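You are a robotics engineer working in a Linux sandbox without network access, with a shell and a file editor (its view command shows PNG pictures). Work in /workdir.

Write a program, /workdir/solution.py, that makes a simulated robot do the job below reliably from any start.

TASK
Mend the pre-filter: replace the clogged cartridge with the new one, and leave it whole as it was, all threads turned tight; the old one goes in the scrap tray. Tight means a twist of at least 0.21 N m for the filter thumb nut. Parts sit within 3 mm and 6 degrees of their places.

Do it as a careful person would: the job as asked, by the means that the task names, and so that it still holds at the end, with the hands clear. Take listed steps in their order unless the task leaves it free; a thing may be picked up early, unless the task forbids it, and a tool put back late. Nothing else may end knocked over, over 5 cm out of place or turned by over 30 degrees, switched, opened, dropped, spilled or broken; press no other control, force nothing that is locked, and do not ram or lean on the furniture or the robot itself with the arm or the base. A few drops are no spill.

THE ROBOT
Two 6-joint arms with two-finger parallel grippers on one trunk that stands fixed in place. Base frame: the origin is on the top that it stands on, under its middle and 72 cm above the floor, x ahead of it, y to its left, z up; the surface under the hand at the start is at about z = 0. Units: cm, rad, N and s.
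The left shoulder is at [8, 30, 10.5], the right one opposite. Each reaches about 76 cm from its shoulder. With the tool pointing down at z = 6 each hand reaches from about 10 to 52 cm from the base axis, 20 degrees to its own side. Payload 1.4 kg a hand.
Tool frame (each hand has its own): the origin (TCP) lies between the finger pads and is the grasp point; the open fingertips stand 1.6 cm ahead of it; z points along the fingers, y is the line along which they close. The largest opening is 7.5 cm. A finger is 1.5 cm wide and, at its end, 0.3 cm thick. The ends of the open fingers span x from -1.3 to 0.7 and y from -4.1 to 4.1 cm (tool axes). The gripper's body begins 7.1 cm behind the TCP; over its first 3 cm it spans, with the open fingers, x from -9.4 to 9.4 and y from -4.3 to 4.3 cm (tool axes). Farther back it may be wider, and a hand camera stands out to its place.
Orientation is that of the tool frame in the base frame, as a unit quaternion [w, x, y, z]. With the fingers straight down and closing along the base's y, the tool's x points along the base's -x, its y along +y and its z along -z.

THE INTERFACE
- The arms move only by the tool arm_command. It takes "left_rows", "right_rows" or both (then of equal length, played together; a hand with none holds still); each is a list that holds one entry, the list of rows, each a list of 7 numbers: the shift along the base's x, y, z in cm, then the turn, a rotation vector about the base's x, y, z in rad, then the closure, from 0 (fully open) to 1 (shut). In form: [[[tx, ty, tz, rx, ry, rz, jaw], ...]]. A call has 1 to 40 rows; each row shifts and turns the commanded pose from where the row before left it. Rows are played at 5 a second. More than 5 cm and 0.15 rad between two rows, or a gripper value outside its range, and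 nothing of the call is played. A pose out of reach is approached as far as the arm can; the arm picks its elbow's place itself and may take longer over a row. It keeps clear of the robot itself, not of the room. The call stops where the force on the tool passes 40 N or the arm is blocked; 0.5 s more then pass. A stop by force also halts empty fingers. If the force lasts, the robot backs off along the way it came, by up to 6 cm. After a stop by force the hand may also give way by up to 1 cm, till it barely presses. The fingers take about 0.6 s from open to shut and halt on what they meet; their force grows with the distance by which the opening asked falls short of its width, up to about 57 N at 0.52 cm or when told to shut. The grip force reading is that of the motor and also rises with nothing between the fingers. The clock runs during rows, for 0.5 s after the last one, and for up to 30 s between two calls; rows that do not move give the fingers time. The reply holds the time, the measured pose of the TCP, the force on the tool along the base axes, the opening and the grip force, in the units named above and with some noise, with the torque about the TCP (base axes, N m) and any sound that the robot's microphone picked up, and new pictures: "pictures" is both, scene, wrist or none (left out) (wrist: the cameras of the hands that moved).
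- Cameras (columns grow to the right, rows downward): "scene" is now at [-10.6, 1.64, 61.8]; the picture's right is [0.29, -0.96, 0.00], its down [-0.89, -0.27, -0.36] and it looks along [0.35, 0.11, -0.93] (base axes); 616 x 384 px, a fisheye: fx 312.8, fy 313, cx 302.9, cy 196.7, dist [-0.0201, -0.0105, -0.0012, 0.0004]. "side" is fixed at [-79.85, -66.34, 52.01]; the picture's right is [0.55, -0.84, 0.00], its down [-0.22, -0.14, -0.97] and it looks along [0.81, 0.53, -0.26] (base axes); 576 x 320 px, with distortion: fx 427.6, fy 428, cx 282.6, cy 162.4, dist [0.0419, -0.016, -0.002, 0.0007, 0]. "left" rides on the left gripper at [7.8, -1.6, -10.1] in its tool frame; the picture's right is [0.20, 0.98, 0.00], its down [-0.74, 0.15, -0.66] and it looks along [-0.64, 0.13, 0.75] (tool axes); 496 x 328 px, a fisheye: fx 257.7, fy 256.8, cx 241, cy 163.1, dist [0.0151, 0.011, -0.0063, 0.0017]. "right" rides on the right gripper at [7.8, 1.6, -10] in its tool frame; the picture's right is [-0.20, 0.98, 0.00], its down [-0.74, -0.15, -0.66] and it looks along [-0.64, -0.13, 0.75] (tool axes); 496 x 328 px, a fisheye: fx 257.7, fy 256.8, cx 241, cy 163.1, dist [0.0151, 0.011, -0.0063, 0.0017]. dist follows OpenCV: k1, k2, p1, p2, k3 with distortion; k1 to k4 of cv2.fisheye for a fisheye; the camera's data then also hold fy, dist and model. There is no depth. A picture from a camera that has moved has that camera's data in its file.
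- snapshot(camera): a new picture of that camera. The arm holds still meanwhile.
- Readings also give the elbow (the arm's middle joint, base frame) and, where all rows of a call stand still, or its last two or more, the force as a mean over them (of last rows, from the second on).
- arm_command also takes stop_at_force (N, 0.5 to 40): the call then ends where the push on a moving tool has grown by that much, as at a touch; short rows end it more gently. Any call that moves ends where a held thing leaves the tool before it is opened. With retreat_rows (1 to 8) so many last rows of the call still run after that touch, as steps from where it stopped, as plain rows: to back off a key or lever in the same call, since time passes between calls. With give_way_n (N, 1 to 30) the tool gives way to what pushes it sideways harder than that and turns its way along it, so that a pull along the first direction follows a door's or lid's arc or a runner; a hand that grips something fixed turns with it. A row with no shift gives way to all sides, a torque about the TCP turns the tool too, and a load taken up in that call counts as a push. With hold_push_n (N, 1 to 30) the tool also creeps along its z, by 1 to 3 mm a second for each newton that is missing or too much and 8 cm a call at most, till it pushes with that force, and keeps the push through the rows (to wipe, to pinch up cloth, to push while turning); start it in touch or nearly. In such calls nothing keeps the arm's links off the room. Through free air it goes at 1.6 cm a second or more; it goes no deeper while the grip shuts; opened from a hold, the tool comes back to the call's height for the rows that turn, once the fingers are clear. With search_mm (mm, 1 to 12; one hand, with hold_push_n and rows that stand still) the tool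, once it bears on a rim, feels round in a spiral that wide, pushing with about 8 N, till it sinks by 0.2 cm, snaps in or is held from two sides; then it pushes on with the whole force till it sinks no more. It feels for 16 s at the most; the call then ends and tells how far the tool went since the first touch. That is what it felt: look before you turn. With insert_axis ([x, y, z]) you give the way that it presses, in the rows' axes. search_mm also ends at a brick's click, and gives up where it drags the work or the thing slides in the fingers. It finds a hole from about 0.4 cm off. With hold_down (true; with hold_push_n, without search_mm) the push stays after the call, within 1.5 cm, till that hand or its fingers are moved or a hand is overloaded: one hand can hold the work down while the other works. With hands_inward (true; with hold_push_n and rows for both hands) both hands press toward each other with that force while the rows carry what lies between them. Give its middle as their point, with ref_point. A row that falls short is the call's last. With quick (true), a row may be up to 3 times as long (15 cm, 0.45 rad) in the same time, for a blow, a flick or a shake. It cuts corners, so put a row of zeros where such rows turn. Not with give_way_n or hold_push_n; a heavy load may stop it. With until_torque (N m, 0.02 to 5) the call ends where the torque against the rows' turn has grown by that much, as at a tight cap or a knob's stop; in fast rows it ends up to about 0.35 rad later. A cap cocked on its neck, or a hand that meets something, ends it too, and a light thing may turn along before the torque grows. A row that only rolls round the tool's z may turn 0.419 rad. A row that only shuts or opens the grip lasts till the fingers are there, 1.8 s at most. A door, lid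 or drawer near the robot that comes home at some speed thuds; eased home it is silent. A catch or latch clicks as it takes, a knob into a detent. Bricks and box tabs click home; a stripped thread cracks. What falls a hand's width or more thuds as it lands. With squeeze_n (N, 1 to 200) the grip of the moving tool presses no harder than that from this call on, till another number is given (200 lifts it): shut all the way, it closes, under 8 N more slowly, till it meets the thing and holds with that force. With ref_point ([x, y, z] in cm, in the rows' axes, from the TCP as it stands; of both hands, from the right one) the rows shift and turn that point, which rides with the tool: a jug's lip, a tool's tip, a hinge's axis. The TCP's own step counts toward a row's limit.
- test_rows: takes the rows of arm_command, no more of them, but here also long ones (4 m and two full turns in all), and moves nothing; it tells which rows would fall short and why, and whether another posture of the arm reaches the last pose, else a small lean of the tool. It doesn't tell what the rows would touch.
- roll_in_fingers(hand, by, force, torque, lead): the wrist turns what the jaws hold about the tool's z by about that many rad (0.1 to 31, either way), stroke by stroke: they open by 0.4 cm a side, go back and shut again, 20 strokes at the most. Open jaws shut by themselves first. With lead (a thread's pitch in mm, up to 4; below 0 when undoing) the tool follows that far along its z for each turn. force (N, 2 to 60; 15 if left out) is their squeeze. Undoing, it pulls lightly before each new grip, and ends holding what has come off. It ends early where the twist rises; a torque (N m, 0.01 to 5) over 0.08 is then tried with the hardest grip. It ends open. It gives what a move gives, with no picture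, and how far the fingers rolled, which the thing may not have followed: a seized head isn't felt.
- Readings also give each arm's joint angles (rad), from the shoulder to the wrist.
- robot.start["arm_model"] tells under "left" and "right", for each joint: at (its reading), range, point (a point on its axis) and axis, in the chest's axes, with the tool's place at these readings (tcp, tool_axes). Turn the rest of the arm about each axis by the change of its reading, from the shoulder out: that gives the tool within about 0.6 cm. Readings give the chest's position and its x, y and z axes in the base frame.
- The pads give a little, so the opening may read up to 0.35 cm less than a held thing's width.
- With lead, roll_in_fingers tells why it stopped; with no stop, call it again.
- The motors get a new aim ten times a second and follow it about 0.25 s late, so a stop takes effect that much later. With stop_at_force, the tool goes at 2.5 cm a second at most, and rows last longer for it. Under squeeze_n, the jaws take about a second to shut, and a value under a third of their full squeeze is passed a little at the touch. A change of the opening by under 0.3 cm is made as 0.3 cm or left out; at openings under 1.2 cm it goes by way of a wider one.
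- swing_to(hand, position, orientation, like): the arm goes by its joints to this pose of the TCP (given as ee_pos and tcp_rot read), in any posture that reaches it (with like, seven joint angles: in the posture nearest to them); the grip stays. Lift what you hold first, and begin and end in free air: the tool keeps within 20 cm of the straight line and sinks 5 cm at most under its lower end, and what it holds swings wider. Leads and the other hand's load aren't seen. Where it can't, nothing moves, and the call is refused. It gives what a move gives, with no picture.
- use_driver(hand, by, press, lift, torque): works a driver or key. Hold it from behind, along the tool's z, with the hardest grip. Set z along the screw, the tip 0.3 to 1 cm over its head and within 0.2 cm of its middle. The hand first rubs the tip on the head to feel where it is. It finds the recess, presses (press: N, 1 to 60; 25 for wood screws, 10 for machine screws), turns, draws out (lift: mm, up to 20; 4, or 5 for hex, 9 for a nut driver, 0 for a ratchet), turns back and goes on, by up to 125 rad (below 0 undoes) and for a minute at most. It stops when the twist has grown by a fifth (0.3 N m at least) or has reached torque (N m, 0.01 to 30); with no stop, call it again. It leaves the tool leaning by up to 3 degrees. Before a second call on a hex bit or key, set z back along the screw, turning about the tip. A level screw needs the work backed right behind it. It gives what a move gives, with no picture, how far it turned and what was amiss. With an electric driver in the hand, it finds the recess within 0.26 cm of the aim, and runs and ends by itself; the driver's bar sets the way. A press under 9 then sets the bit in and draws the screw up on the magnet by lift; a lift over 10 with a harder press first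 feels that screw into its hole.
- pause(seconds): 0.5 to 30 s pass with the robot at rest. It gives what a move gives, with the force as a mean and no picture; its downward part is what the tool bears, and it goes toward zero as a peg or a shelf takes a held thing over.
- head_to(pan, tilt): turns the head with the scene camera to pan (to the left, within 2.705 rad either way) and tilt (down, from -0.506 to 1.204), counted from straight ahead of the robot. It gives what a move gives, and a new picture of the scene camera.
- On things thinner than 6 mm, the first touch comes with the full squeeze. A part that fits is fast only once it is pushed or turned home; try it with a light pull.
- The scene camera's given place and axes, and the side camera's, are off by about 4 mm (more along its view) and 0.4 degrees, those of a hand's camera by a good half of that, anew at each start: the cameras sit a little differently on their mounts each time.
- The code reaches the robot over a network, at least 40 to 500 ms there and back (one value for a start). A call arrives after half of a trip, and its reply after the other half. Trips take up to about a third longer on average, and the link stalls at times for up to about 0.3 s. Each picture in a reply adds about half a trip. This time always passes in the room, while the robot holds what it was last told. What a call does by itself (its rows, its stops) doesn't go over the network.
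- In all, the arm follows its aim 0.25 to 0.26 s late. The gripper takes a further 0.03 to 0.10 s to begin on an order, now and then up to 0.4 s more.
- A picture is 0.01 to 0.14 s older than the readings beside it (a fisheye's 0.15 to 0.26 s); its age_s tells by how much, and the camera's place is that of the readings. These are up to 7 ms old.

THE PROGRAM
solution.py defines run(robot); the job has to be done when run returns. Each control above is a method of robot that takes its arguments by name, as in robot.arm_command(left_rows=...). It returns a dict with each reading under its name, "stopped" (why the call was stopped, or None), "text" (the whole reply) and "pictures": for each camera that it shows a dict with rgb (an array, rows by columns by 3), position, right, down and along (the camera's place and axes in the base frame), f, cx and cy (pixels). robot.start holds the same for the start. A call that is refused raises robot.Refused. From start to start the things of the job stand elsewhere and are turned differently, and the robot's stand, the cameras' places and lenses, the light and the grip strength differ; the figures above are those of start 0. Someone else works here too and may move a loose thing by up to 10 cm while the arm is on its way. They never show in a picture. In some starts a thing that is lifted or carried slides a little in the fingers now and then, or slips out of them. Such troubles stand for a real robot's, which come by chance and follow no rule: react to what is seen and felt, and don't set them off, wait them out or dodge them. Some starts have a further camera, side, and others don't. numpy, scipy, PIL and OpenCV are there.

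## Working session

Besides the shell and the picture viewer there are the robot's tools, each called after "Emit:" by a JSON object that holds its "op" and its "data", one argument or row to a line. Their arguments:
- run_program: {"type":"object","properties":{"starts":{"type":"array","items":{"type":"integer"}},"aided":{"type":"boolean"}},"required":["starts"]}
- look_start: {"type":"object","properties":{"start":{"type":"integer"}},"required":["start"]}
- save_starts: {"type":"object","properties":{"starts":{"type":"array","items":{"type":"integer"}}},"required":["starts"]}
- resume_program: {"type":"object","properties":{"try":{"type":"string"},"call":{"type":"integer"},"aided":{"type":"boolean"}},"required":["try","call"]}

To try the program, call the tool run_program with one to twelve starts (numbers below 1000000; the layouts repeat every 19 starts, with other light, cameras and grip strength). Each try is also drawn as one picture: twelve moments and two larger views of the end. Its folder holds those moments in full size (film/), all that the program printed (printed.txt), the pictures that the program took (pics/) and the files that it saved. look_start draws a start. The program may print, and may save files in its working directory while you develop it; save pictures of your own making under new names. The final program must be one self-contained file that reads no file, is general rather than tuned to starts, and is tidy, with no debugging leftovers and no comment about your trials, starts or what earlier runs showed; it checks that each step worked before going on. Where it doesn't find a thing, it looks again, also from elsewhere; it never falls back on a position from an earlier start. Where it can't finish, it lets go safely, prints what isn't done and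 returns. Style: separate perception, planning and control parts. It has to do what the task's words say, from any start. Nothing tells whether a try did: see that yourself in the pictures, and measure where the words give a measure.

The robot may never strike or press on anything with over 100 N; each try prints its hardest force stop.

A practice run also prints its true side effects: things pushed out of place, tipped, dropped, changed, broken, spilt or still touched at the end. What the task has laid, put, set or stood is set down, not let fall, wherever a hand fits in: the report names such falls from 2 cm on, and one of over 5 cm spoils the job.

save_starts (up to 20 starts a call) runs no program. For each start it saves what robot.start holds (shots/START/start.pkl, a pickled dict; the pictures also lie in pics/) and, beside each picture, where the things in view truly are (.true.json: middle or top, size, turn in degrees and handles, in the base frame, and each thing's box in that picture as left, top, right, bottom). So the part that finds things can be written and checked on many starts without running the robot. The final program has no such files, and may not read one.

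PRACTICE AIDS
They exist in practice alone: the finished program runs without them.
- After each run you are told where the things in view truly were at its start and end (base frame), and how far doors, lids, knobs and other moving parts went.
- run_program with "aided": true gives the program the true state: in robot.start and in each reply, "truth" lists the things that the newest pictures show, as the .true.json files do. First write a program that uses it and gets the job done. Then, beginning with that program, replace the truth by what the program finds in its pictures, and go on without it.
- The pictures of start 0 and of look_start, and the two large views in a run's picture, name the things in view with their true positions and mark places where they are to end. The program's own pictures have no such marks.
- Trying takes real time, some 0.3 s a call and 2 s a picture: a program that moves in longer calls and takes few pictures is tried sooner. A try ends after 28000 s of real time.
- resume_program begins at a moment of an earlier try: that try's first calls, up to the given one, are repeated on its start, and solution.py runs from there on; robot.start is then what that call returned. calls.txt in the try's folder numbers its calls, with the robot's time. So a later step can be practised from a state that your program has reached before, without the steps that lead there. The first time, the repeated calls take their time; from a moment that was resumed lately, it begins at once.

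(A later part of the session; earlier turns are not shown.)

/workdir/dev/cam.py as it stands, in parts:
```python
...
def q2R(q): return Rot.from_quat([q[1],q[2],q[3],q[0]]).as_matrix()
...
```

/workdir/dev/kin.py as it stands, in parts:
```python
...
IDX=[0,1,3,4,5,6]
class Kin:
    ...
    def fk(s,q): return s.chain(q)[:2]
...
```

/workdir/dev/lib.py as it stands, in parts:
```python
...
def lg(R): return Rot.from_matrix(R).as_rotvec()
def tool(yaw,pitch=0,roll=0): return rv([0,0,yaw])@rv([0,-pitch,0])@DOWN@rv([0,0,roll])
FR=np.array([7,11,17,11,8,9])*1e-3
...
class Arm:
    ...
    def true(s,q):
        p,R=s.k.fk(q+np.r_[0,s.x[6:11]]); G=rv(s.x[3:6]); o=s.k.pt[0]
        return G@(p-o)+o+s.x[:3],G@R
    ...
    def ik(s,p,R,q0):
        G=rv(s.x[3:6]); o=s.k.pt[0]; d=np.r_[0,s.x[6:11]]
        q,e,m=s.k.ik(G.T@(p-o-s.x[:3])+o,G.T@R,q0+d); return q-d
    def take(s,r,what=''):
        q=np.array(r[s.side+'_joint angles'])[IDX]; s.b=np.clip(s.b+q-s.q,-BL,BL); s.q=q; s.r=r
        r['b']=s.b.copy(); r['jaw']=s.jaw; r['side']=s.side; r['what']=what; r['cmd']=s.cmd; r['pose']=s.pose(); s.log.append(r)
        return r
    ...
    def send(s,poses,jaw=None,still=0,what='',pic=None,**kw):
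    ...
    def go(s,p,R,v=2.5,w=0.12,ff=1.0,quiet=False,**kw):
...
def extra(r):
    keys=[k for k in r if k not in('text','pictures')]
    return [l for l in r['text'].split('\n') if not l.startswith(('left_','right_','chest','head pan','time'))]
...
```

```bash
cd /workdir; ls runs/005_start0 runs/005_start0/film; head -40 runs/005_start0/calls.txt | cut -c1-260; cat shots/0/*.true.json 2>/dev/null | head -5; ls shots/0 shots/0/pics
```

```text
runs/005_start0:
calls.txt
film
film.png
log.pkl
pics
printed.txt
solution.py

runs/005_start0/film:
00_0s.png
01_17s.png
02_34s.png
03_62s.png
04_81s.png
05_99s.png
06_125s.png
07_148s.png
08_176s.png
09_220s.png
10_259s.png
11_293s.png
1 2.0 s arm_command
2 5.3 s arm_command
3 7.0 s arm_command
4 8.2 s arm_command
5 9.0 s arm_command
6 10.5 s arm_command
7 12.5 s arm_command
8 15.4 s arm_command
9 17.4 s arm_command
10 19.5 s arm_command
11 20.7 s arm_command
12 23.0 s arm_command
13 25.9 s arm_command
14 27.3 s arm_command
15 28.1 s arm_command
16 30.0 s arm_command
17 33.6 s arm_command
18 36.8 s arm_command
19 37.6 s arm_command
20 41.1 s arm_command
21 44.5 s arm_command
22 45.3 s arm_command
23 48.7 s arm_command
24 52.2 s arm_command
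25 53.0 s arm_command
26 56.2 s arm_command
27 59.3 s arm_command
28 60.2 s arm_command
29 62.1 s arm_command
30 64.2 s arm_command
31 65.0 s arm_command
32 68.3 s arm_command
33 69.4 s arm_command
34 70.2 s arm_command
35 71.7 s arm_command
36 72.5 s arm_command
37 74.2 s arm_command
38 77.4 s arm_command
39 78.2 s arm_command
40 81.3 s arm_command
shots/0:
pics
start.pkl

shots/0/pics:
000_left.json
000_left.png
000_left.true.json
000_right.json
000_right.png
000_right.true.json
000_scene.json
000_scene.png
000_scene.true.json
000_side.json
000_side.png
000_side.true.json
```

```bash
cd /workdir; cat > tmp/a.py <<'E'
import sys; sys.path.insert(0,'dev')
from lib import *
np.set_printoptions(precision=3)
st=pickle.load(open('shots/0/start.pkl','rb'))
for s in ('left','right'):
    m=st['arm_model'][s]
    for k,v in m.items(): print(s,k,v)
print(st['text'][:3000])
E
python3 tmp/a.py; cat shots/0/pics/000_scene.true.json | python3 -c "
import json,sys
d=json.load(sys.stdin)
for x in (d if isinstance(d,list) else d.get('things',d)): print(x)"
```

```text
left at [0.01047, 0.43197, 0.0, 1.32697, 1.38632, 1.56137, 0.01204]
left range [[-2.58309, 3.01942], [-1.53589, 2.05949], [0.0, 0.0], [0.03491, 3.05433], [-1.53589, 1.53589], [0.03491, 3.10669], [-2.05949, 2.05949]]
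left point [[6.0, 30.0, -4.09], [8.0, 29.98, 0.0], [8.0, 29.98, 0.0], [19.05, 29.86, 23.98], [44.24, 29.6, 25.29], [48.16, 29.56, 17.88], [44.2, 29.57, 14.36]]
left axis [[0.0, 0.0, -1.0], [0.0104, 0.9999, 0.0], [0.0, 0.0, 0.0], [0.0104, 0.9999, 0.0], [0.0104, 0.9999, 0.0], [0.9999, -0.0104, -0.0036], [0.0037, 0.0095, 0.9999]]
left slides [False, False, False, False, False, False, False]
left tcp [39.75, 29.44, 1.28]
left tool_axes [[-1.0, -0.0016, 0.0037], [-0.0017, 1.0, -0.0095], [-0.0037, -0.0095, -0.9999]]
right at [0.00838, 0.44052, 0.0, 1.28543, 1.42367, 1.55945, 0.01361]
right range [[-2.58309, 3.01942], [-1.53589, 2.05949], [0.0, 0.0], [0.03491, 3.05433], [-1.53589, 1.53589], [0.03491, 3.10669], [-2.05949, 2.05949]]
right point [[6.0, -30.0, -4.09], [8.0, -29.98, 0.0], [8.0, -29.98, 0.0], [19.26, -29.89, 23.88], [44.39, -29.68, 26.03], [48.28, -29.64, 18.6], [44.3, -29.64, 15.1]]
right axis [[0.0, 0.0, 1.0], [-0.0084, 1.0, 0.0], [0.0, 0.0, 0.0], [-0.0084, 1.0, 0.0], [-0.0084, 1.0, 0.0], [-0.9999, -0.0084, 0.008], [-0.0081, 0.0112, -0.9999]]
right slides [False, False, False, False, False, False, False]
right tcp [39.79, -29.47, 2.04]
right tool_axes [[-1.0, 0.0052, 0.0082], [0.0053, 0.9999, 0.0112], [-0.0081, 0.0112, -0.9999]]
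time: 0.0
left_ee_pos: [39.75, 29.42, 11.79]
left_tcp_rot: [-0.002, -0.001, 1.0, -0.004]
left_contact_force: [-0.3, -1.2, 0.1]
left_ft_torque: [-0.01, -0.01, -0.01]
left_grip_width: 7.5
left_grip_force: 0.1
left_joint angles: [0.01, 0.431, 0.0, 1.326, 1.386, 1.562, 0.012]
left_elbow: [19.09, 29.9, 34.49]
right_ee_pos: [39.8, -29.48, 12.54]
right_tcp_rot: [-0.004, 0.003, 1.0, 0.005]
right_contact_force: [0.6, -0.4, -0.4]
right_ft_torque: [0.02, 0.0, 0.01]
right_grip_width: 7.5
right_grip_force: 0.0
right_joint angles: [0.009, 0.44, 0.0, 1.285, 1.424, 1.56, 0.014]
right_elbow: [19.29, -29.89, 34.4]
chest position: [0.01, -0.01, 10.52]
chest axes: [[1.0, 0.0, 0.0], [0.0, 1.0, 0.0], [0.0, 0.0, 1.0]]
head pan, tilt: [0.295, 1.201]
{'name': 'water filter base', 'centre': [14.1, 8.5, 6.6], 'size': [13.9, 7.6, 13.1], 'yaw': -145.0, 'tilt': 0, 'foot_top_z': [0.0, 13.1], 'box': [282, 159, 329, 222]}
{'name': 'new cartridge', 'centre': [19.8, 23.6, 3.5], 'size': [3.6, 3.6, 6.0], 'yaw': -91.0, 'tilt': 0, 'foot_top_z': [0.5, 6.5], 'box': [236, 131, 256, 158]}
{'name': 'filter barrel', 'centre': [14.1, 8.5, 6.6], 'size': [5.6, 5.6, 7.2], 'yaw': -145.0, 'tilt': 0, 'foot_top_z': [3.0, 10.2], 'box': [290, 179, 320, 198]}
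{'name': 'filter cover', 'centre': [14.1, 8.5, 10.3], 'size': [5.8, 5.5, 1.5], 'yaw': -145.0, 'tilt': 0, 'foot_top_z': [9.6, 11.1], 'box': [290, 155, 321, 186]}
{'name': 'filter thumb nut', 'centre': [14.1, 8.5, 11.7], 'size': [3.0, 3.0, 1.2], 'yaw': -145.0, 'tilt': 0, 'foot_top_z': [11.1, 12.3], 'box': [297, 162, 314, 176]}
{'name': 'rod cap', 'centre': [14.1, 8.5, 13.3], 'size': [1.8, 1.8, 1.7], 'yaw': -145.0, 'tilt': 0, 'foot_top_z': [12.4, 14.1], 'box': [300, 158, 311, 170]}
{'name': 'clogged cartridge', 'centre': [14.1, 8.5, 6.0], 'size': [3.6, 3.6, 6.0], 'yaw': -145.0, 'tilt': 0, 'foot_top_z': [3.0, 9.0], 'box': [296, 183, 314, 194]}
{'name': 'scrap tray', 'top': [22.9, -19.2, 0.4], 'size': [11.0, 11.0], 'yaw': -92.0}
{'name': 'scrap tray', 'centre': [22.9, -19.2, 1.3], 'size': [12.0, 12.0, 2.5], 'yaw': -92.0, 'tilt': 0, 'foot_top_z': [0.0, 2.5], 'box': [403, 157, 460, 221]}
{'name': 'blue cartridge tray', 'centre': [19.8, 23.6, 1.1], 'size': [10.0, 10.0, 2.1], 'yaw': -91.0, 'tilt': 0, 'foot_top_z': [0.0, 2.1], 'box': [221, 128, 275, 176]}
{'name': 'water filter leaflet', 'centre': [45.7, -0.5, 13.3], 'size': [42.0, 19.3, 26.5], 'yaw': -99.0, 'tilt': 0, 'foot_top_z': [0.0, 26.5], 'box': [284, -21, 505, 158]}
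{'name': 'flat batteries drawer', 'centre': [67.7, 18.8, 30.4], 'handles': [[61.0, 18.8, 30.0]], 'moves': 'slides', 'axis': [-1.0, 0.0, 0.0], 'now': 0.0, 'shut_open': [0.0, 9.0], 'box': [304, -63, 343, -38]}
{'name': 'massager frame', 'centre': [22.5, -34.0, -16.2], 'size': [27.0, 16.6, 6.9], 'yaw': -90.0, 'tilt': 0, 'foot_top_z': [-19.7, -12.8]}
{'name': 'toothbrush station base', 'centre': [20.5, 23.0, -18.0], 'size': [29.6, 12.4, 3.4], 'yaw': -90.0, 'tilt': 0, 'foot_top_z': [-19.7, -16.3]}
{'name': 'spare pegs drawer', 'centre': [67.7, 9.6, 30.4], 'handles': [[61.0, 9.6, 30.0]], 'moves': 'slides', 'axis': [-1.0, 0.0, 0.0], 'now': 0.0, 'shut_open': [0.0, 9.0], 'box': [339, -58, 385, -30]}
{'name': 'odds and ends drawer', 'centre': [67.7, -8.8, 30.4], 'handles': [[61.0, -8.8, 30.0]], 'moves': 'slides', 'axis': [-1.0, 0.0, 0.0], 'now': 0.0, 'shut_open': [0.0, 9.0], 'box': [412, -42, 463, -6]}
```

View /workdir/runs/005_start2/film.png

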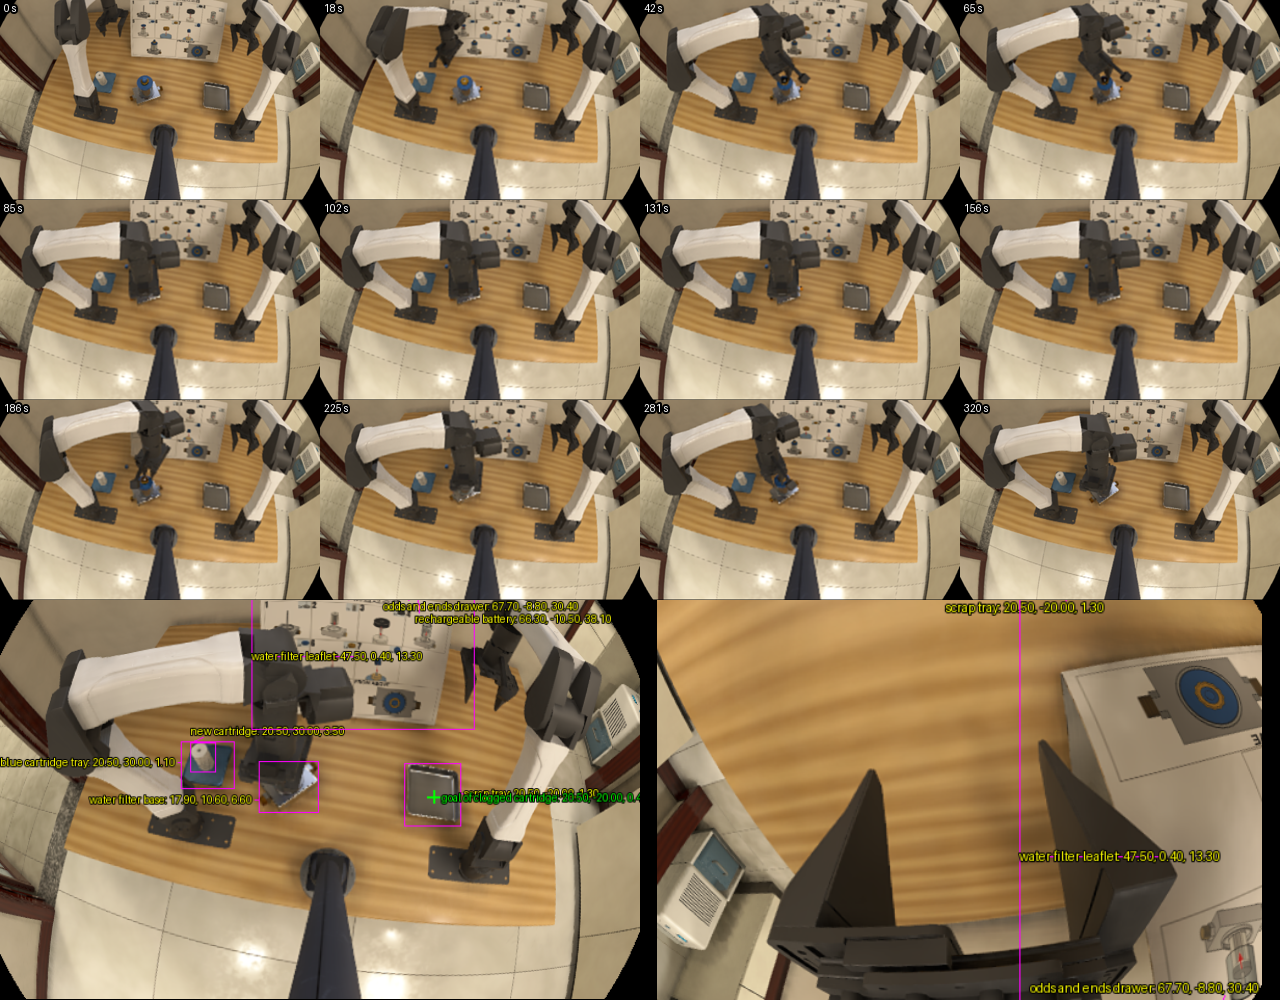

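```bash
cd /workdir; cat > solution.py <<'E'
import sys; sys.path.insert(0,'/workdir/dev')
from lib import *
def run(robot):
    log=[robot.start]; t0=time.time()
    A=Arm(robot,'left',log); out=[]
    def cmdq(qs,tag,still=0):
        r=A.send([A.k.fk(q) for q in qs],still=still); out.append((tag,qs[-1],A.q.copy(),r['time'],r['left_contact_force']))
    try:
        A.go([28,29.5,20],tool(0,0.4))
        A.go([22,22,19],tool(-0.46,0.3))
        q0=A.q.copy()
        cmdq([q0],'c')
        d=np.zeros(6)
        seq=list(np.arange(1,17)*.002)+list(.032-np.arange(1,9)*.002)+list(.016-np.arange(1,5)*.005)+list(-.004-np.arange(1,15)*.002)
        for x in seq: cmdq([q0+x],'step')
        rng=np.random.default_rng(0)
        for k in range(5):
            qt=q0+rng.uniform(-.03,.03,6)
            amp=np.linspace(1.7,0.7,8)
            cmdq([qt+FR*a*(-1)**i for i,a in enumerate(amp)]+[qt],'dith1')
            qt=q0+rng.uniform(-.03,.03,6)
            amp=np.linspace(1.5,0.7,6)
            cmdq([qt+FR*a*(-1)**i for i,a in enumerate(amp) for _ in (0,1)]+[qt],'dith2')
        for k in range(3):
            p,R=A.k.fk(q0+rng.uniform(-.03,.03,6)); qq=Rot.from_matrix(R).as_quat()
            r=robot.swing_to(hand='left',position=[float(x) for x in p],orientation=[float(qq[3]),*map(float,qq[:3])])
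            A.take(r,'swing'); A.cmd=(p,R); print(r['time'],extra(r),(A.k.ik(p,R,A.q)[0]-A.q)*1000)
            for s in (1,-1):
                cmdq([q0+s*.02,q0+s*.035,q0+s*.04],'after')
    finally:
        pickle.dump(out,open('out.pkl','wb')); print('real',time.time()-t0)
E
cat > tmp/a.py <<'E'
import sys; sys.path.insert(0,'dev')
from lib import *
import json
st=pickle.load(open('shots/0/start.pkl','rb'))
K=Kin(st['arm_model']['left'],np.array(st['chest position']))
for pit in (0,10,20,30,45,60):
    for z in (3,6,12):
        ok=[]
        for r in range(6,80):
            q,e,m=K.ik(np.array([6+r,30,z]),tool(0,np.radians(pit)))
            if e<.01 and m>.06: ok.append(r)
        print(pit,z,ok[0],ok[-1])
for s in range(19):
    d={}
    for c in ('scene','left','right','side'):
        try: t=json.load(open(f'shots/{s}/pics/000_{c}.true.json'))
        except: continue
        for x in (t if isinstance(t,list) else t['things']):
            if 'centre' in x: d[x['name']]=x
    o=[d.get(n,{'centre':[np.nan]*3})['centre'][:2] for n in ('water filter base','new cartridge','scrap tray')]
    print(s,o,'L',[round(float(np.hypot(x-6,y-30))) if x==x else -1 for x,y in o],'R',[round(float(np.hypot(x-6,y+30))) if x==x else -1 for x,y in o])
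E
python3 tmp/a.py
```

```text
0 3 6 45
0 6 6 43
0 12 8 37
10 3 6 50
10 6 6 49
10 12 7 45
20 3 6 55
20 6 6 53
20 12 6 50
30 3 6 59
30 6 6 58
30 12 6 55
45 3 13 65
45 6 12 65
45 12 7 62
60 3 27 71
60 6 18 71
60 12 15 69
0 [[14.1, 8.5], [19.8, 23.6], [22.9, -19.2]] L [23, 15, 52] R [39, 55, 20]
1 [[19.3, -18.1], [18.0, 4.0], [20.5, -40.0]] L [50, 29, 71] R [18, 36, 18]
2 [[17.2, 9.6], [20.5, 30.0], [20.5, -20.0]] L [23, 14, 52] R [41, 62, 18]
3 [[15.3, 9.9], [20.4, 29.9], [21.6, -19.4]] L [22, 14, 52] R [41, 62, 19]
4 [[24.0, 31.3], [12.1, 5.8], [9.5, 50.0]] L [18, 25, 20] R [64, 36, 80]
5 [[11.4, 2.6], [18.2, 23.5], [20.9, -18.6]] L [28, 14, 51] R [33, 55, 19]
6 [[9.6, 14.1], [19.8, 29.8], [23.0, -18.9]] L [16, 14, 52] R [44, 61, 20]
7 [[18.2, -4.3], [16.5, 19.3], [21.7, -24.3]] L [36, 15, 57] R [28, 50, 17]
8 [[15.7, 12.7], [20.2, 29.4], [20.5, -20.0]] L [20, 14, 52] R [44, 61, 18]
9 [[15.4, 13.5], [19.6, 39.1], [21.6, -9.1]] L [19, 16, 42] R [45, 70, 26]
10 [[15.0, 17.7], [17.8, 44.0], [20.5, 0.0]] L [15, 18, 33] R [49, 75, 33]
11 [[18.5, 1.8], [19.9, 19.7], [25.8, -28.5]] L [31, 17, 62] R [34, 52, 20]
12 [[19.6, 11.3], [19.9, 30.2], [20.5, -20.0]] L [23, 14, 52] R [43, 62, 18]
13 [[16.0, 5.7], [18.8, 24.6], [20.5, -20.0]] L [26, 14, 52] R [37, 56, 18]
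14 [[13.1, 10.6], [14.7, 40.3], [15.5, -10.0]] L [21, 13, 41] R [41, 71, 22]
15 [[17.0, -8.5], [20.5, 25.0], [21.9, -24.4]] L [40, 15, 57] R [24, 57, 17]
16 [[17.3, 2.4], [19.7, 25.1], [23.2, -24.4]] L [30, 15, 57] R [34, 57, 18]
17 [[18.7, 2.7], [20.5, 30.0], [20.5, -20.0]] L [30, 14, 52] R [35, 62, 18]
18 [[13.2, 10.5], [20.5, 30.0], [25.5, -21.6]] L [21, 14, 55] R [41, 62, 21]
```

Emit:
{"op": "run_program", "data": {
  "starts": [0,2,3]
}}

```text
start 0: the program crashed; ended at 2 s after 2 calls; force stops 0; side effects: none; picture: runs/006_start0/film.png
truly, at the start (base frame, cm): water filter base middle [14.1, 8.5, 6.6], turned -145.0 degrees; new cartridge middle [19.8, 23.6, 3.5], turned -91.0 degrees; filter barrel middle [14.1, 8.5, 6.6], turned -145.0 degrees; filter cover middle [14.1, 8.5, 10.3], turned -145.0 degrees; filter thumb nut middle [14.1, 8.5, 11.7], turned -145.0 degrees; rod cap middle [14.1, 8.5, 13.3], turned -145.0 degrees; clogged cartridge middle [14.1, 8.5, 6.0], turned -145.0 degrees; scrap tray top [22.9, -19.2, 0.4], turned -92.0 degrees; scrap tray middle [22.9, -19.2, 1.3], turned -92.0 degrees; blue cartridge tray middle [19.8, 23.6, 1.1], turned -91.0 degrees; water filter leaflet middle [45.7, -0.5, 13.3], turned -99.0 degrees; flat batteries drawer middle [67.7, 18.8, 30.4], slid to 0.0 (shut 0.0, open 9.0); massager frame middle [22.5, -34.0, -16.2], turned -90.0 degrees; toothbrush station base middle [20.5, 23.0, -18.0], turned -90.0 degrees; spare pegs drawer middle [67.7, 9.6, 30.4], slid to 0.0 (shut 0.0, open 9.0); odds and ends drawer middle [67.7, -8.8, 30.4], slid to 0.0 (shut 0.0, open 9.0)
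truly, at the end (base frame, cm): water filter base middle [14.1, 8.5, 6.6], turned -145.0 degrees; new cartridge middle [19.8, 23.6, 3.5], turned -91.0 degrees; filter barrel middle [14.1, 8.5, 6.6], turned -145.0 degrees; filter cover middle [14.1, 8.5, 10.3], turned -145.0 degrees; filter thumb nut middle [14.1, 8.5, 11.7], turned -145.0 degrees; rod cap middle [14.1, 8.5, 13.3], turned -145.0 degrees; clogged cartridge middle [14.1, 8.5, 6.0], turned -145.0 degrees; scrap tray top [22.9, -19.2, 0.4], turned -92.0 degrees; blue cartridge tray middle [19.8, 23.6, 1.1], turned -91.0 degrees; scrap tray middle [22.9, -19.2, 1.3], turned -92.0 degrees; water filter leaflet middle [45.7, -0.5, 13.3], turned -99.0 degrees; massager frame middle [22.5, -34.0, -16.2], turned -90.0 degrees; toothbrush station base middle [20.5, 23.0, -18.0], turned -90.0 degrees; odds and ends drawer middle [67.7, -8.8, 30.4], slid to 0.0 (shut 0.0, open 9.0); rechargeable battery middle [66.3, -10.5, 38.1], turned 90.0 degrees; lantern base middle [21.5, -7.0, -17.8], turned -90.0 degrees
truly, parts that move: flat batteries drawer slides from 0 (shut) to 90 (open) mm: 0 at the start, 0 to 0 on the way, 0 at the end; spare pegs drawer slides from 0 (shut) to 90 (open) mm: 0 at the start, 0 to 0 on the way, 0 at the end; odds and ends drawer slides from 0 (shut) to 90 (open) mm: 0 at the start, 0 to 0 on the way, 0 at the end
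#1 t=2.2  p [27.95 29.41 19.62] err [-0.48 -0.93 -3.8 ] [-0.15  0.92 -0.1 ] F [2.4, 1.0, 0.9] T [-0.01, -0.04, 0.0] w 7.5 gf 0.0 
real 3.256739377975464
Traceback (most recent call last):
  File "solution.py", line 10, in run
    A.go([22,22,19],tool(-0.46,0.3))
    ~~~~^^^^^^^^^^^^^^^^^^^^^^^^^^^^
  File "/workdir/dev/lib.py", line 57, in go
    r=s.send(poses,**kw); r['goal']=(p,R); r['qerr']=(s.q-s.b-q)*1000
  File "/workdir/dev/lib.py", line 40, in send
    r=s.robot.arm_command(**{s.side+'_rows':[[[float(x) for x in a] for a in rows]]},**kw)
Refused: row 1 steps farther than a row can; nothing moved

start 2: the program crashed; ended at 49 s after 47 calls; force stops 0; side effects: none; picture: runs/006_start2/film.png
truly, at the start (base frame, cm): water filter base middle [17.2, 9.6, 6.6], turned -61.0 degrees; new cartridge middle [20.5, 30.0, 3.5], turned -90.0 degrees; filter barrel middle [17.2, 9.6, 6.6], turned -61.0 degrees; filter cover middle [17.2, 9.6, 10.3], turned -61.0 degrees; filter thumb nut middle [17.2, 9.6, 11.7], turned -61.0 degrees; rod cap middle [17.2, 9.6, 13.3], turned -61.0 degrees; clogged cartridge middle [17.2, 9.6, 6.0], turned -61.0 degrees; scrap tray top [20.5, -20.0, 0.4], turned -90.0 degrees; blue cartridge tray middle [20.5, 30.0, 1.1], turned -90.0 degrees; scrap tray middle [20.5, -20.0, 1.3], turned -90.0 degrees; water filter leaflet middle [47.5, 0.4, 13.3], turned -85.0 degrees; flat batteries drawer middle [67.7, 18.8, 30.4], slid to 0.0 (shut 0.0, open 9.0); massager frame middle [22.5, -34.0, -16.2], turned -90.0 degrees; toothbrush station base middle [20.5, 23.0, -18.0], turned -90.0 degrees; spare pegs drawer middle [67.7, 9.6, 30.4], slid to 0.0 (shut 0.0, open 9.0); odds and ends drawer middle [67.7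, -8.8, 30.4], slid to 0.0 (shut 0.0, open 9.0)
truly, at the end (base frame, cm): water filter base middle [17.2, 9.6, 6.6], turned -61.0 degrees; new cartridge middle [20.5, 30.0, 3.5], turned -90.0 degrees; filter barrel middle [17.2, 9.6, 6.6], turned -61.0 degrees; filter cover middle [17.2, 9.6, 10.3], turned -61.0 degrees; filter thumb nut middle [17.2, 9.6, 11.7], turned -61.0 degrees; rod cap middle [17.2, 9.6, 13.3], turned -61.0 degrees; clogged cartridge middle [17.2, 9.6, 6.0], turned -61.0 degrees; scrap tray top [20.5, -20.0, 0.4], turned -90.0 degrees; blue cartridge tray middle [20.5, 30.0, 1.1], turned -90.0 degrees; scrap tray middle [20.5, -20.0, 1.3], turned -90.0 degrees; water filter leaflet middle [47.5, 0.4, 13.3], turned -85.0 degrees; massager frame middle [22.5, -34.0, -16.2], turned -90.0 degrees; toothbrush station base middle [20.5, 23.0, -18.0], turned -90.0 degrees; odds and ends drawer middle [67.7, -8.8, 30.4], slid to 0.0 (shut 0.0, open 9.0); rechargeable battery middle [66.3, -10.5, 38.1], turned 90.0 degrees; lantern base middle [21.5, -7.0, -17.8], turned -90.0 degrees
truly, parts that move: flat batteries drawer slides from 0 (shut) to 90 (open) mm: 0 at the start, 0 to 0 on the way, 0 at the end; spare pegs drawer slides from 0 (shut) to 90 (open) mm: 0 at the start, 0 to 0 on the way, 0 at the end; odds and ends drawer slides from 0 (shut) to 90 (open) mm: 0 at the start, 0 to 0 on the way, 0 at the end
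#1 t=2.3  p [27.83 29.39 19.81] err [-1.7  -1.09 -1.93] [-0.15  0.4  -0.04] F [1.1, 0.8, 1.7] T [-0.03, -0.08, -0.06] w 7.5 gf 0.0 
#2 t=4.2  p [21.94 21.91 18.94] err [-0.57 -0.87 -0.61] [-0.29  0.06  0.24] F [1.7, 0.2, 0.8] T [0.0, -0.05, -0.05] w 7.5 gf 0.1 
real 75.48401045799255
Traceback (most recent call last):
  File "solution.py", line 23, in run
    cmdq([qt+FR*a*(-1)**i for i,a in enumerate(amp) for _ in (0,1)]+[qt],'dith2')
    ~~~~^^^^^^^^^^^^^^^^^^^^^^^^^^^^^^^^^^^^^^^^^^^^^^^^^^^^^^^^^^^^^^^^^^^^^^^^^
  File "solution.py", line 7, in cmdq
    r=A.send([A.k.fk(q) for q in qs],still=still); out.append((tag,qs[-1],A.q.copy(),r['time'],r['left_contact_force']))
  File "/workdir/dev/lib.py", line 40, in send
    r=s.robot.arm_command(**{s.side+'_rows':[[[float(x) for x in a] for a in rows]]},**kw)
Refused: row 1 steps farther than a row can; nothing moved

start 3: the program crashed; ended at 53 s after 47 calls; force stops 0; side effects: none; picture: runs/006_start3/film.png
truly, at the start (base frame, cm): water filter base middle [15.3, 9.9, 6.6], turned -104.0 degrees; new cartridge middle [20.4, 29.9, 3.5], turned -89.0 degrees; filter barrel middle [15.3, 9.9, 6.6], turned -104.0 degrees; filter cover middle [15.3, 9.9, 10.3], turned -104.0 degrees; filter thumb nut middle [15.3, 9.9, 11.7], turned -104.0 degrees; rod cap middle [15.3, 9.9, 13.3], turned -104.0 degrees; clogged cartridge middle [15.3, 9.9, 6.0], turned -104.0 degrees; scrap tray top [21.6, -19.4, 0.4], turned -93.0 degrees; blue cartridge tray middle [20.4, 29.9, 1.1], turned -89.0 degrees; scrap tray middle [21.6, -19.4, 1.3], turned -93.0 degrees; water filter leaflet middle [45.0, 0.5, 13.3], turned -107.0 degrees; flat batteries drawer middle [67.7, 18.8, 30.4], slid to 0.0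 (shut 0.0, open 9.0); spare pegs drawer middle [67.7, 9.6, 30.4], slid to 0.0 (shut 0.0, open 9.0); odds and ends drawer middle [67.7, -8.8, 30.4], slid to 0.0 (shut 0.0, open 9.0); coat buttons drawer middle [67.7, 18.8, 37.0], slid to 0.0 (shut 0.0, open 9.0); spare batteries drawer middle [67.7, -8.8, 37.0], slid to 0.0 (shut 0.0, open 9.0)
truly, at the end (base frame, cm): water filter base middle [15.3, 9.9, 6.6], turned -104.0 degrees; new cartridge middle [20.4, 29.9, 3.5], turned -89.0 degrees; filter barrel middle [15.3, 9.9, 6.6], turned -104.0 degrees; filter cover middle [15.3, 9.9, 10.3], turned -104.0 degrees; filter thumb nut middle [15.3, 9.9, 11.7], turned -104.0 degrees; rod cap middle [15.3, 9.9, 13.3], turned -104.0 degrees; clogged cartridge middle [15.3, 9.9, 6.0], turned -104.0 degrees; scrap tray top [21.6, -19.4, 0.4], turned -93.0 degrees; blue cartridge tray middle [20.4, 29.9, 1.1], turned -89.0 degrees; scrap tray middle [21.6, -19.4, 1.3], turned -93.0 degrees; water filter leaflet middle [45.0, 0.5, 13.3], turned -107.0 degrees; odds and ends drawer middle [67.7, -8.8, 30.4], slid to 0.0 (shut 0.0, open 9.0); spare batteries drawer middle [67.7, -8.8, 37.0], slid to 0.0 (shut 0.0, open 9.0); rubber bands drawer middle [67.7, 0.4, 30.4], slid to 0.0 (shut 0.0, open 9.0)
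truly, parts that move: flat batteries drawer slides from 0 (shut) to 90 (open) mm: 0 at the start, 0 to 0 on the way, 0 at the end; spare pegs drawer slides from 0 (shut) to 90 (open) mm: 0 at the start, 0 to 0 on the way, 0 at the end; odds and ends drawer slides from 0 (shut) to 90 (open) mm: 0 at the start, 0 to 0 on the way, 0 at the end; coat buttons drawer slides from 0 (shut) to 90 (open) mm: 0 at the start, 0 to 0 on the way, 0 at the end; spare batteries drawer slides from 0 (shut) to 90 (open) mm: 0 at the start, 0 to 0 on the way, 0 at the end; rubber bands drawer slides from 0 (shut) to 90 (open) mm: 0 at the start, 0 to 0 on the way, 0 at the end
#1 t=2.3  p [27.98 29.34 19.95] err [-0.2  -1.64 -0.51] [-0.18  0.12 -0.1 ] F [2.8, 1.1, 2.9] T [-0.02, -0.06, 0.0] w 7.51 gf 0.1 
#2 t=4.4  p [21.93 21.86 19.11] err [-0.73 -1.43  1.11] [-0.57  0.01  0.17] F [2.2, 0.4, 2.1] T [-0.01, -0.02, -0.04] w 7.51 gf 0.1 
real 81.78549933433533
Traceback (most recent call last):
  File "solution.py", line 23, in run
    cmdq([qt+FR*a*(-1)**i for i,a in enumerate(amp) for _ in (0,1)]+[qt],'dith2')
    ~~~~^^^^^^^^^^^^^^^^^^^^^^^^^^^^^^^^^^^^^^^^^^^^^^^^^^^^^^^^^^^^^^^^^^^^^^^^^
  File "solution.py", line 7, in cmdq
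    r=A.send([A.k.fk(q) for q in qs],still=still); out.append((tag,qs[-1],A.q.copy(),r['time'],r['left_contact_force']))
  File "/workdir/dev/lib.py", line 40, in send
    r=s.robot.arm_command(**{s.side+'_rows':[[[float(x) for x in a] for a in rows]]},**kw)
Refused: row 1 steps farther than a row can; nothing moved
```

```bash
cd /workdir; cat > tmp/a.py <<'E'
import sys; sys.path.insert(0,'dev')
from lib import *
np.set_printoptions(precision=1)
o2=pickle.load(open('runs/006_start2/out.pkl','rb'));o3=pickle.load(open('runs/006_start3/out.pkl','rb'))
for a,b in zip(o2,o3):
    print(a[0],round((a[1]-o2[0][1])[0]*1000),(a[2]-o2[0][1])*1000,'   |   ',(b[2]-o3[0][1])*1000, (a[1]-a[2])*1000 if a[0]!='step' else '',(b[1]-b[2])*1000 if a[0]!='step' else '')
E
python3 tmp/a.py
```

```text
c 0 [0. 0. 0. 0. 2. 2.]    |    [0. 0. 0. 0. 0. 4.] [ 0.  0.  0.  0. -2. -2.] [ 0.  0.  0.  0.  0. -4.]
step 2 [0. 0. 0. 0. 2. 2.]    |    [ 0.  0.  0. -1.  0.  4.]  
step 4 [0. 1. 0. 0. 2. 2.]    |    [ 3.  0.  0. -1.  0.  4.]  
step 6 [1. 1. 0. 0. 2. 2.]    |    [3. 2. 0. 0. 2. 4.]  
step 8 [1. 1. 0. 0. 2. 2.]    |    [3. 2. 0. 0. 0. 4.]  
step 10 [3. 1. 0. 0. 2. 2.]    |    [9. 4. 0. 0. 2. 4.]  
step 12 [10.  7.  0.  3.  4.  3.]    |    [12.  4.  2.  0.  4.  7.]  
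step 14 [12.  7.  2.  3.  6.  5.]    |    [12.  7.  2.  2.  5. 11.]  
step 16 [10.  7.  3.  5.  6.  5.]    |    [14.  9.  7.  2.  5. 12.]  
step 18 [12.  7.  3.  5.  6.  7.]    |    [14.  9.  7.  2.  5. 12.]  
step 20 [17. 12.  5.  9. 11. 14.]    |    [16. 16.  7.  4. 11. 12.]  
step 22 [21. 15.  9.  9. 14. 17.]    |    [16. 16.  7.  9. 12. 16.]  
step 24 [21. 17.  9. 10. 16. 21.]    |    [16. 20.  9.  9. 12. 16.]  
step 26 [26. 21. 10. 14. 18. 21.]    |    [24. 21. 10. 11. 18. 18.]  
step 28 [26. 22. 10. 16. 18. 21.]    |    [28. 23. 10. 16. 21. 23.]  
step 30 [29. 28. 12. 17. 21. 24.]    |    [30. 23. 17. 16. 21. 26.]  
step 32 [29. 28. 19. 17. 23. 26.]    |    [28. 25. 17. 16. 21. 25.]  
step 30 [29. 28. 21. 17. 23. 26.]    |    [28. 27. 17. 16. 21. 26.]  
step 28 [29. 28. 21. 19. 23. 26.]    |    [30. 28. 17. 18. 21. 26.]  
step 26 [24. 28. 21. 19. 21. 26.]    |    [28. 28. 19. 18. 19. 25.]  
step 24 [28. 28. 21. 19. 23. 26.]    |    [26. 28. 19. 18. 19. 25.]  
step 22 [24. 28. 21. 19. 21. 26.]    |    [28. 27. 19. 18. 19. 25.]  
step 20 [22. 28. 21. 19. 21. 24.]    |    [26. 27. 19. 18. 18. 25.]  
step 18 [22. 26. 21. 19. 21. 24.]    |    [24. 27. 19. 18. 18. 25.]  
step 16 [22. 26. 19. 19. 21. 24.]    |    [24. 27. 19. 18. 18. 25.]  
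step 11 [17. 15. 19. 19. 20. 19.]    |    [23. 23. 19. 18. 18. 25.]  
step 6 [12. 15. 19. 19. 18. 17.]    |    [14. 20. 19. 18. 14. 16.]  
step 1 [ 5. 14. 19. 19. 14.  9.]    |    [12. 13. 19. 14. 14. 12.]  
step -4 [-2.  7. 14. 14.  7.  2.]    |    [10.  7. 16.  9. 12. 12.]  
step -6 [-2.  7. 10. 10.  4.  0.]    |    [ 7.  6. 16.  6.  7.  9.]  
step -8 [-4.  3. 10.  7.  4. -2.]    |    [0. 6. 7. 4. 4. 2.]  
step -10 [-4.  0.  9.  7.  2. -4.]    |    [0. 4. 7. 4. 4. 2.]  
step -12 [-4. -2.  5.  5.  2. -4.]    |    [-2. -1.  7.  2. -2.  0.]  
step -14 [-4. -2.  3.  3.  2. -4.]    |    [-3. -3.  7.  0. -3. -2.]  
step -16 [-5. -6.  2.  2.  0. -7.]    |    [-3. -3.  0.  0. -3. -2.]  
step -18 [-11.  -6.   0.   0.  -1.  -7.]    |    [-7. -7.  0. -3. -5. -7.]  
step -20 [-16. -13.   0.  -5.  -8. -10.]    |    [ -7. -10.   0.  -5.  -5.  -8.]  
step -22 [-18. -13.  -5.  -5. -12. -14.]    |    [-16. -14.   0.  -8. -10. -10.]  
step -24 [-21. -14.  -5.  -5. -14. -17.]    |    [-16. -14.  -2.  -8. -10. -14.]  
step -26 [-21. -14. -11.  -7. -14. -19.]    |    [-17. -21.  -5. -14. -16. -17.]  
step -28 [-25. -16. -12.  -9. -17. -23.]    |    [-24. -22.  -9. -15. -19. -22.]  
step -30 [-25. -16. -12. -11. -19. -23.]    |    [-30. -22. -14. -15. -23. -28.]  
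step -32 [-25. -16. -17. -12. -21. -23.]    |    [-30. -24. -14. -19. -23. -29.]  
dith1 8 [ 12. -14. -19. -14.  14.  24.]    |    [  3. -15. -16. -21.   7.  12.] [ -3.8   0.2  -8.5 -15.    4.8   0.8] [  5.2   1.2 -11.5  -8.   11.8  12.8]
```

```bash
cd /workdir; cat > tmp/a.py <<'E'
import sys; sys.path.insert(0,'dev')
from lib import *
np.set_printoptions(precision=3)
for d in ('005_start2','003_start0'):
    log=pickle.load(open(f'runs/{d}/log.pkl','rb')); st=log[0]
    K=Kin(st['arm_model']['left'],np.array(st['chest position']))
    E=[];Q=[];D=[]
    for r in log:
        q=np.array(r['left_joint angles'])[IDX]; p,R=K.fk(q); Q.append(q)
        E.append(np.r_[10*(p-r['left_ee_pos']),1000*lg(R@q2R(r['left_tcp_rot']).T)])
        D.append(np.r_[r['right_joint angles'],r['right_ee_pos'],r['chest position']])
    E=np.array(E); print(E.mean(0),E.std(0)); D=np.array(D); print(D.std(0)); print(D[5:20])
    Q=np.array(Q); print([round(abs(np.exp(2j*np.pi*Q[:,j]/np.radians(.1)).mean()),2) for j in range(6)])
r=log[5]; print(r['text']); print({k:v for k,v in r['pictures']['left'].items() if k!='rgb'})
E
python3 tmp/a.py
```

```text
[ 0.234 -0.131 -0.075  0.038  0.148 -0.001] [0.198 0.219 0.226 1.251 0.987 1.142]
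[0.    0.    0.    0.001 0.    0.    0.    0.014 0.005 0.012 0.    0.    0.   ]
[[  0.009   0.445   0.      1.283   1.424   1.557   0.012  39.84  -29.43   12.45    0.03   -0.01   10.5  ]
 [  0.009   0.445   0.      1.283   1.424   1.557   0.012  39.84  -29.43   12.45    0.03   -0.01   10.5  ]
 [  0.009   0.445   0.      1.283   1.424   1.557   0.012  39.84  -29.43   12.45    0.03   -0.01   10.5  ]
 [  0.009   0.445   0.      1.283   1.424   1.557   0.012  39.84  -29.43   12.45    0.03   -0.01   10.5  ]
 [  0.009   0.445   0.      1.283   1.424   1.557   0.012  39.84  -29.43   12.45    0.03   -0.01   10.5  ]
 [  0.009   0.445   0.      1.283   1.424   1.557   0.012  39.84  -29.43   12.45    0.03   -0.01   10.5  ]
 [  0.009   0.445   0.      1.283   1.424   1.557   0.012  39.84  -29.43   12.45    0.03   -0.01   10.5  ]
 [  0.009   0.445   0.      1.283   1.424   1.557   0.012  39.84  -29.43   12.45    0.03   -0.01   10.5  ]
 [  0.009   0.445   0.      1.283   1.424   1.557   0.012  39.84  -29.43   12.45    0.03   -0.01   10.5  ]
 [  0.009   0.445   0.      1.283   1.424   1.557   0.012  39.84  -29.43   12.45    0.03   -0.01   10.5  ]
 [  0.009   0.445   0.      1.283   1.424   1.557   0.012  39.84  -29.43   12.45    0.03   -0.01   10.5  ]
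 [  0.009   0.445   0.      1.283   1.424   1.557   0.012  39.84  -29.43   12.45    0.03   -0.01   10.5  ]
 [  0.009   0.445   0.      1.283   1.424   1.557   0.012  39.84  -29.43   12.45    0.03   -0.01   10.5  ]
 [  0.009   0.445   0.      1.283   1.424   1.557   0.012  39.84  -29.43   12.45    0.03   -0.01   10.5  ]
 [  0.009   0.445   0.      1.283   1.424   1.557   0.012  39.84  -29.43   12.45    0.03   -0.01   10.5  ]]
[np.float64(0.54), np.float64(0.53), np.float64(0.53), np.float64(0.53), np.float64(0.64), np.float64(0.53)]
[ 0.134 -0.052  0.172 -0.414  0.072  0.264] [0.172 0.21  0.211 1.268 1.038 1.195]
[0.    0.    0.    0.    0.    0.    0.    0.004 0.005 0.001 0.    0.    0.   ]
[[  0.009   0.44    0.      1.286   1.424   1.559   0.014  39.81  -29.46   12.53    0.01   -0.01   10.52 ]
 [  0.009   0.44    0.      1.286   1.424   1.559   0.014  39.81  -29.46   12.53    0.01   -0.01   10.52 ]
 [  0.009   0.44    0.      1.286   1.424   1.559   0.014  39.81  -29.46   12.53    0.01   -0.01   10.52 ]
 [  0.009   0.44    0.      1.286   1.424   1.559   0.014  39.81  -29.46   12.53    0.01   -0.01   10.52 ]
 [  0.009   0.44    0.      1.286   1.424   1.559   0.014  39.81  -29.46   12.53    0.01   -0.01   10.52 ]
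 [  0.009   0.44    0.      1.286   1.424   1.559   0.014  39.81  -29.46   12.53    0.01   -0.01   10.52 ]
 [  0.009   0.44    0.      1.286   1.424   1.559   0.014  39.81  -29.46   12.53    0.01   -0.01   10.52 ]
 [  0.009   0.44    0.      1.286   1.424   1.559   0.014  39.81  -29.46   12.53    0.01   -0.01   10.52 ]
 [  0.009   0.44    0.      1.286   1.424   1.559   0.014  39.81  -29.46   12.53    0.01   -0.01   10.52 ]
 [  0.009   0.44    0.      1.286   1.424   1.559   0.014  39.81  -29.46   12.53    0.01   -0.01   10.52 ]
 [  0.009   0.44    0.      1.286   1.424   1.559   0.014  39.81  -29.46   12.53    0.01   -0.01   10.52 ]
 [  0.009   0.44    0.      1.286   1.424   1.559   0.014  39.81  -29.46   12.53    0.01   -0.01   10.52 ]
 [  0.009   0.44    0.      1.286   1.424   1.559   0.014  39.81  -29.47   12.53    0.01   -0.01   10.52 ]
 [  0.009   0.44    0.      1.286   1.424   1.559   0.014  39.81  -29.46   12.53    0.01   -0.01   10.52 ]
 [  0.009   0.44    0.      1.286   1.424   1.559   0.014  39.81  -29.47   12.53    0.01   -0.01   10.52 ]]
[np.float64(0.58), np.float64(0.56), np.float64(0.59), np.float64(0.53), np.float64(0.64), np.float64(0.56)]
time: 13.4
left_ee_pos: [10.15, 9.48, 17.05]
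left_tcp_rot: [0.156, 0.549, 0.815, -0.098]
left_contact_force: [0.8, -1.8, 1.8]
left_mean force: [0.88, -2.23, 1.82]
left_ft_torque: [0.05, 0.06, 0.02]
left_grip_width: 7.5
left_grip_force: 0.2
left_joint angles: [1.401, -0.389, 0.0, 1.953, 1.215, 1.66, 0.201]
left_elbow: [4.61, 37.9, 34.91]
right_ee_pos: [39.81, -29.46, 12.53]
right_tcp_rot: [-0.004, 0.003, 1.0, 0.006]
right_contact_force: [0.6, 0.7, 0.7]
right_mean force: [0.17, -0.21, 0.1]
right_ft_torque: [0.0, 0.02, 0.0]
right_grip_width: 7.5
right_grip_force: 0.1
right_joint angles: [0.009, 0.44, 0.0, 1.286, 1.424, 1.559, 0.014]
right_elbow: [19.29, -29.89, 34.4]
left joints allow a turn about the tool's z of: [2.443, -1.92]
chest position: [0.01, -0.01, 10.52]
chest axes: [[1.0, 0.0, 0.0], [0.0, 1.0, 0.0], [0.0, 0.0, 1.0]]
head pan, tilt: [0.295, 1.201]
{'position': array([ 4.39, 18.94, 23.57]), 'right': array([ 0.835,  0.547, -0.064]), 'down': array([ 0.304, -0.361,  0.881]), 'along': array([ 0.459, -0.755, -0.468]), 'f': 257.7, 'cx': 241.0, 'cy': 163.1, 'fy': 256.8, 'dist': array([ 0.015,  0.011, -0.006,  0.002]), 'model': 'fisheye', 'age_s': 0.198}
```

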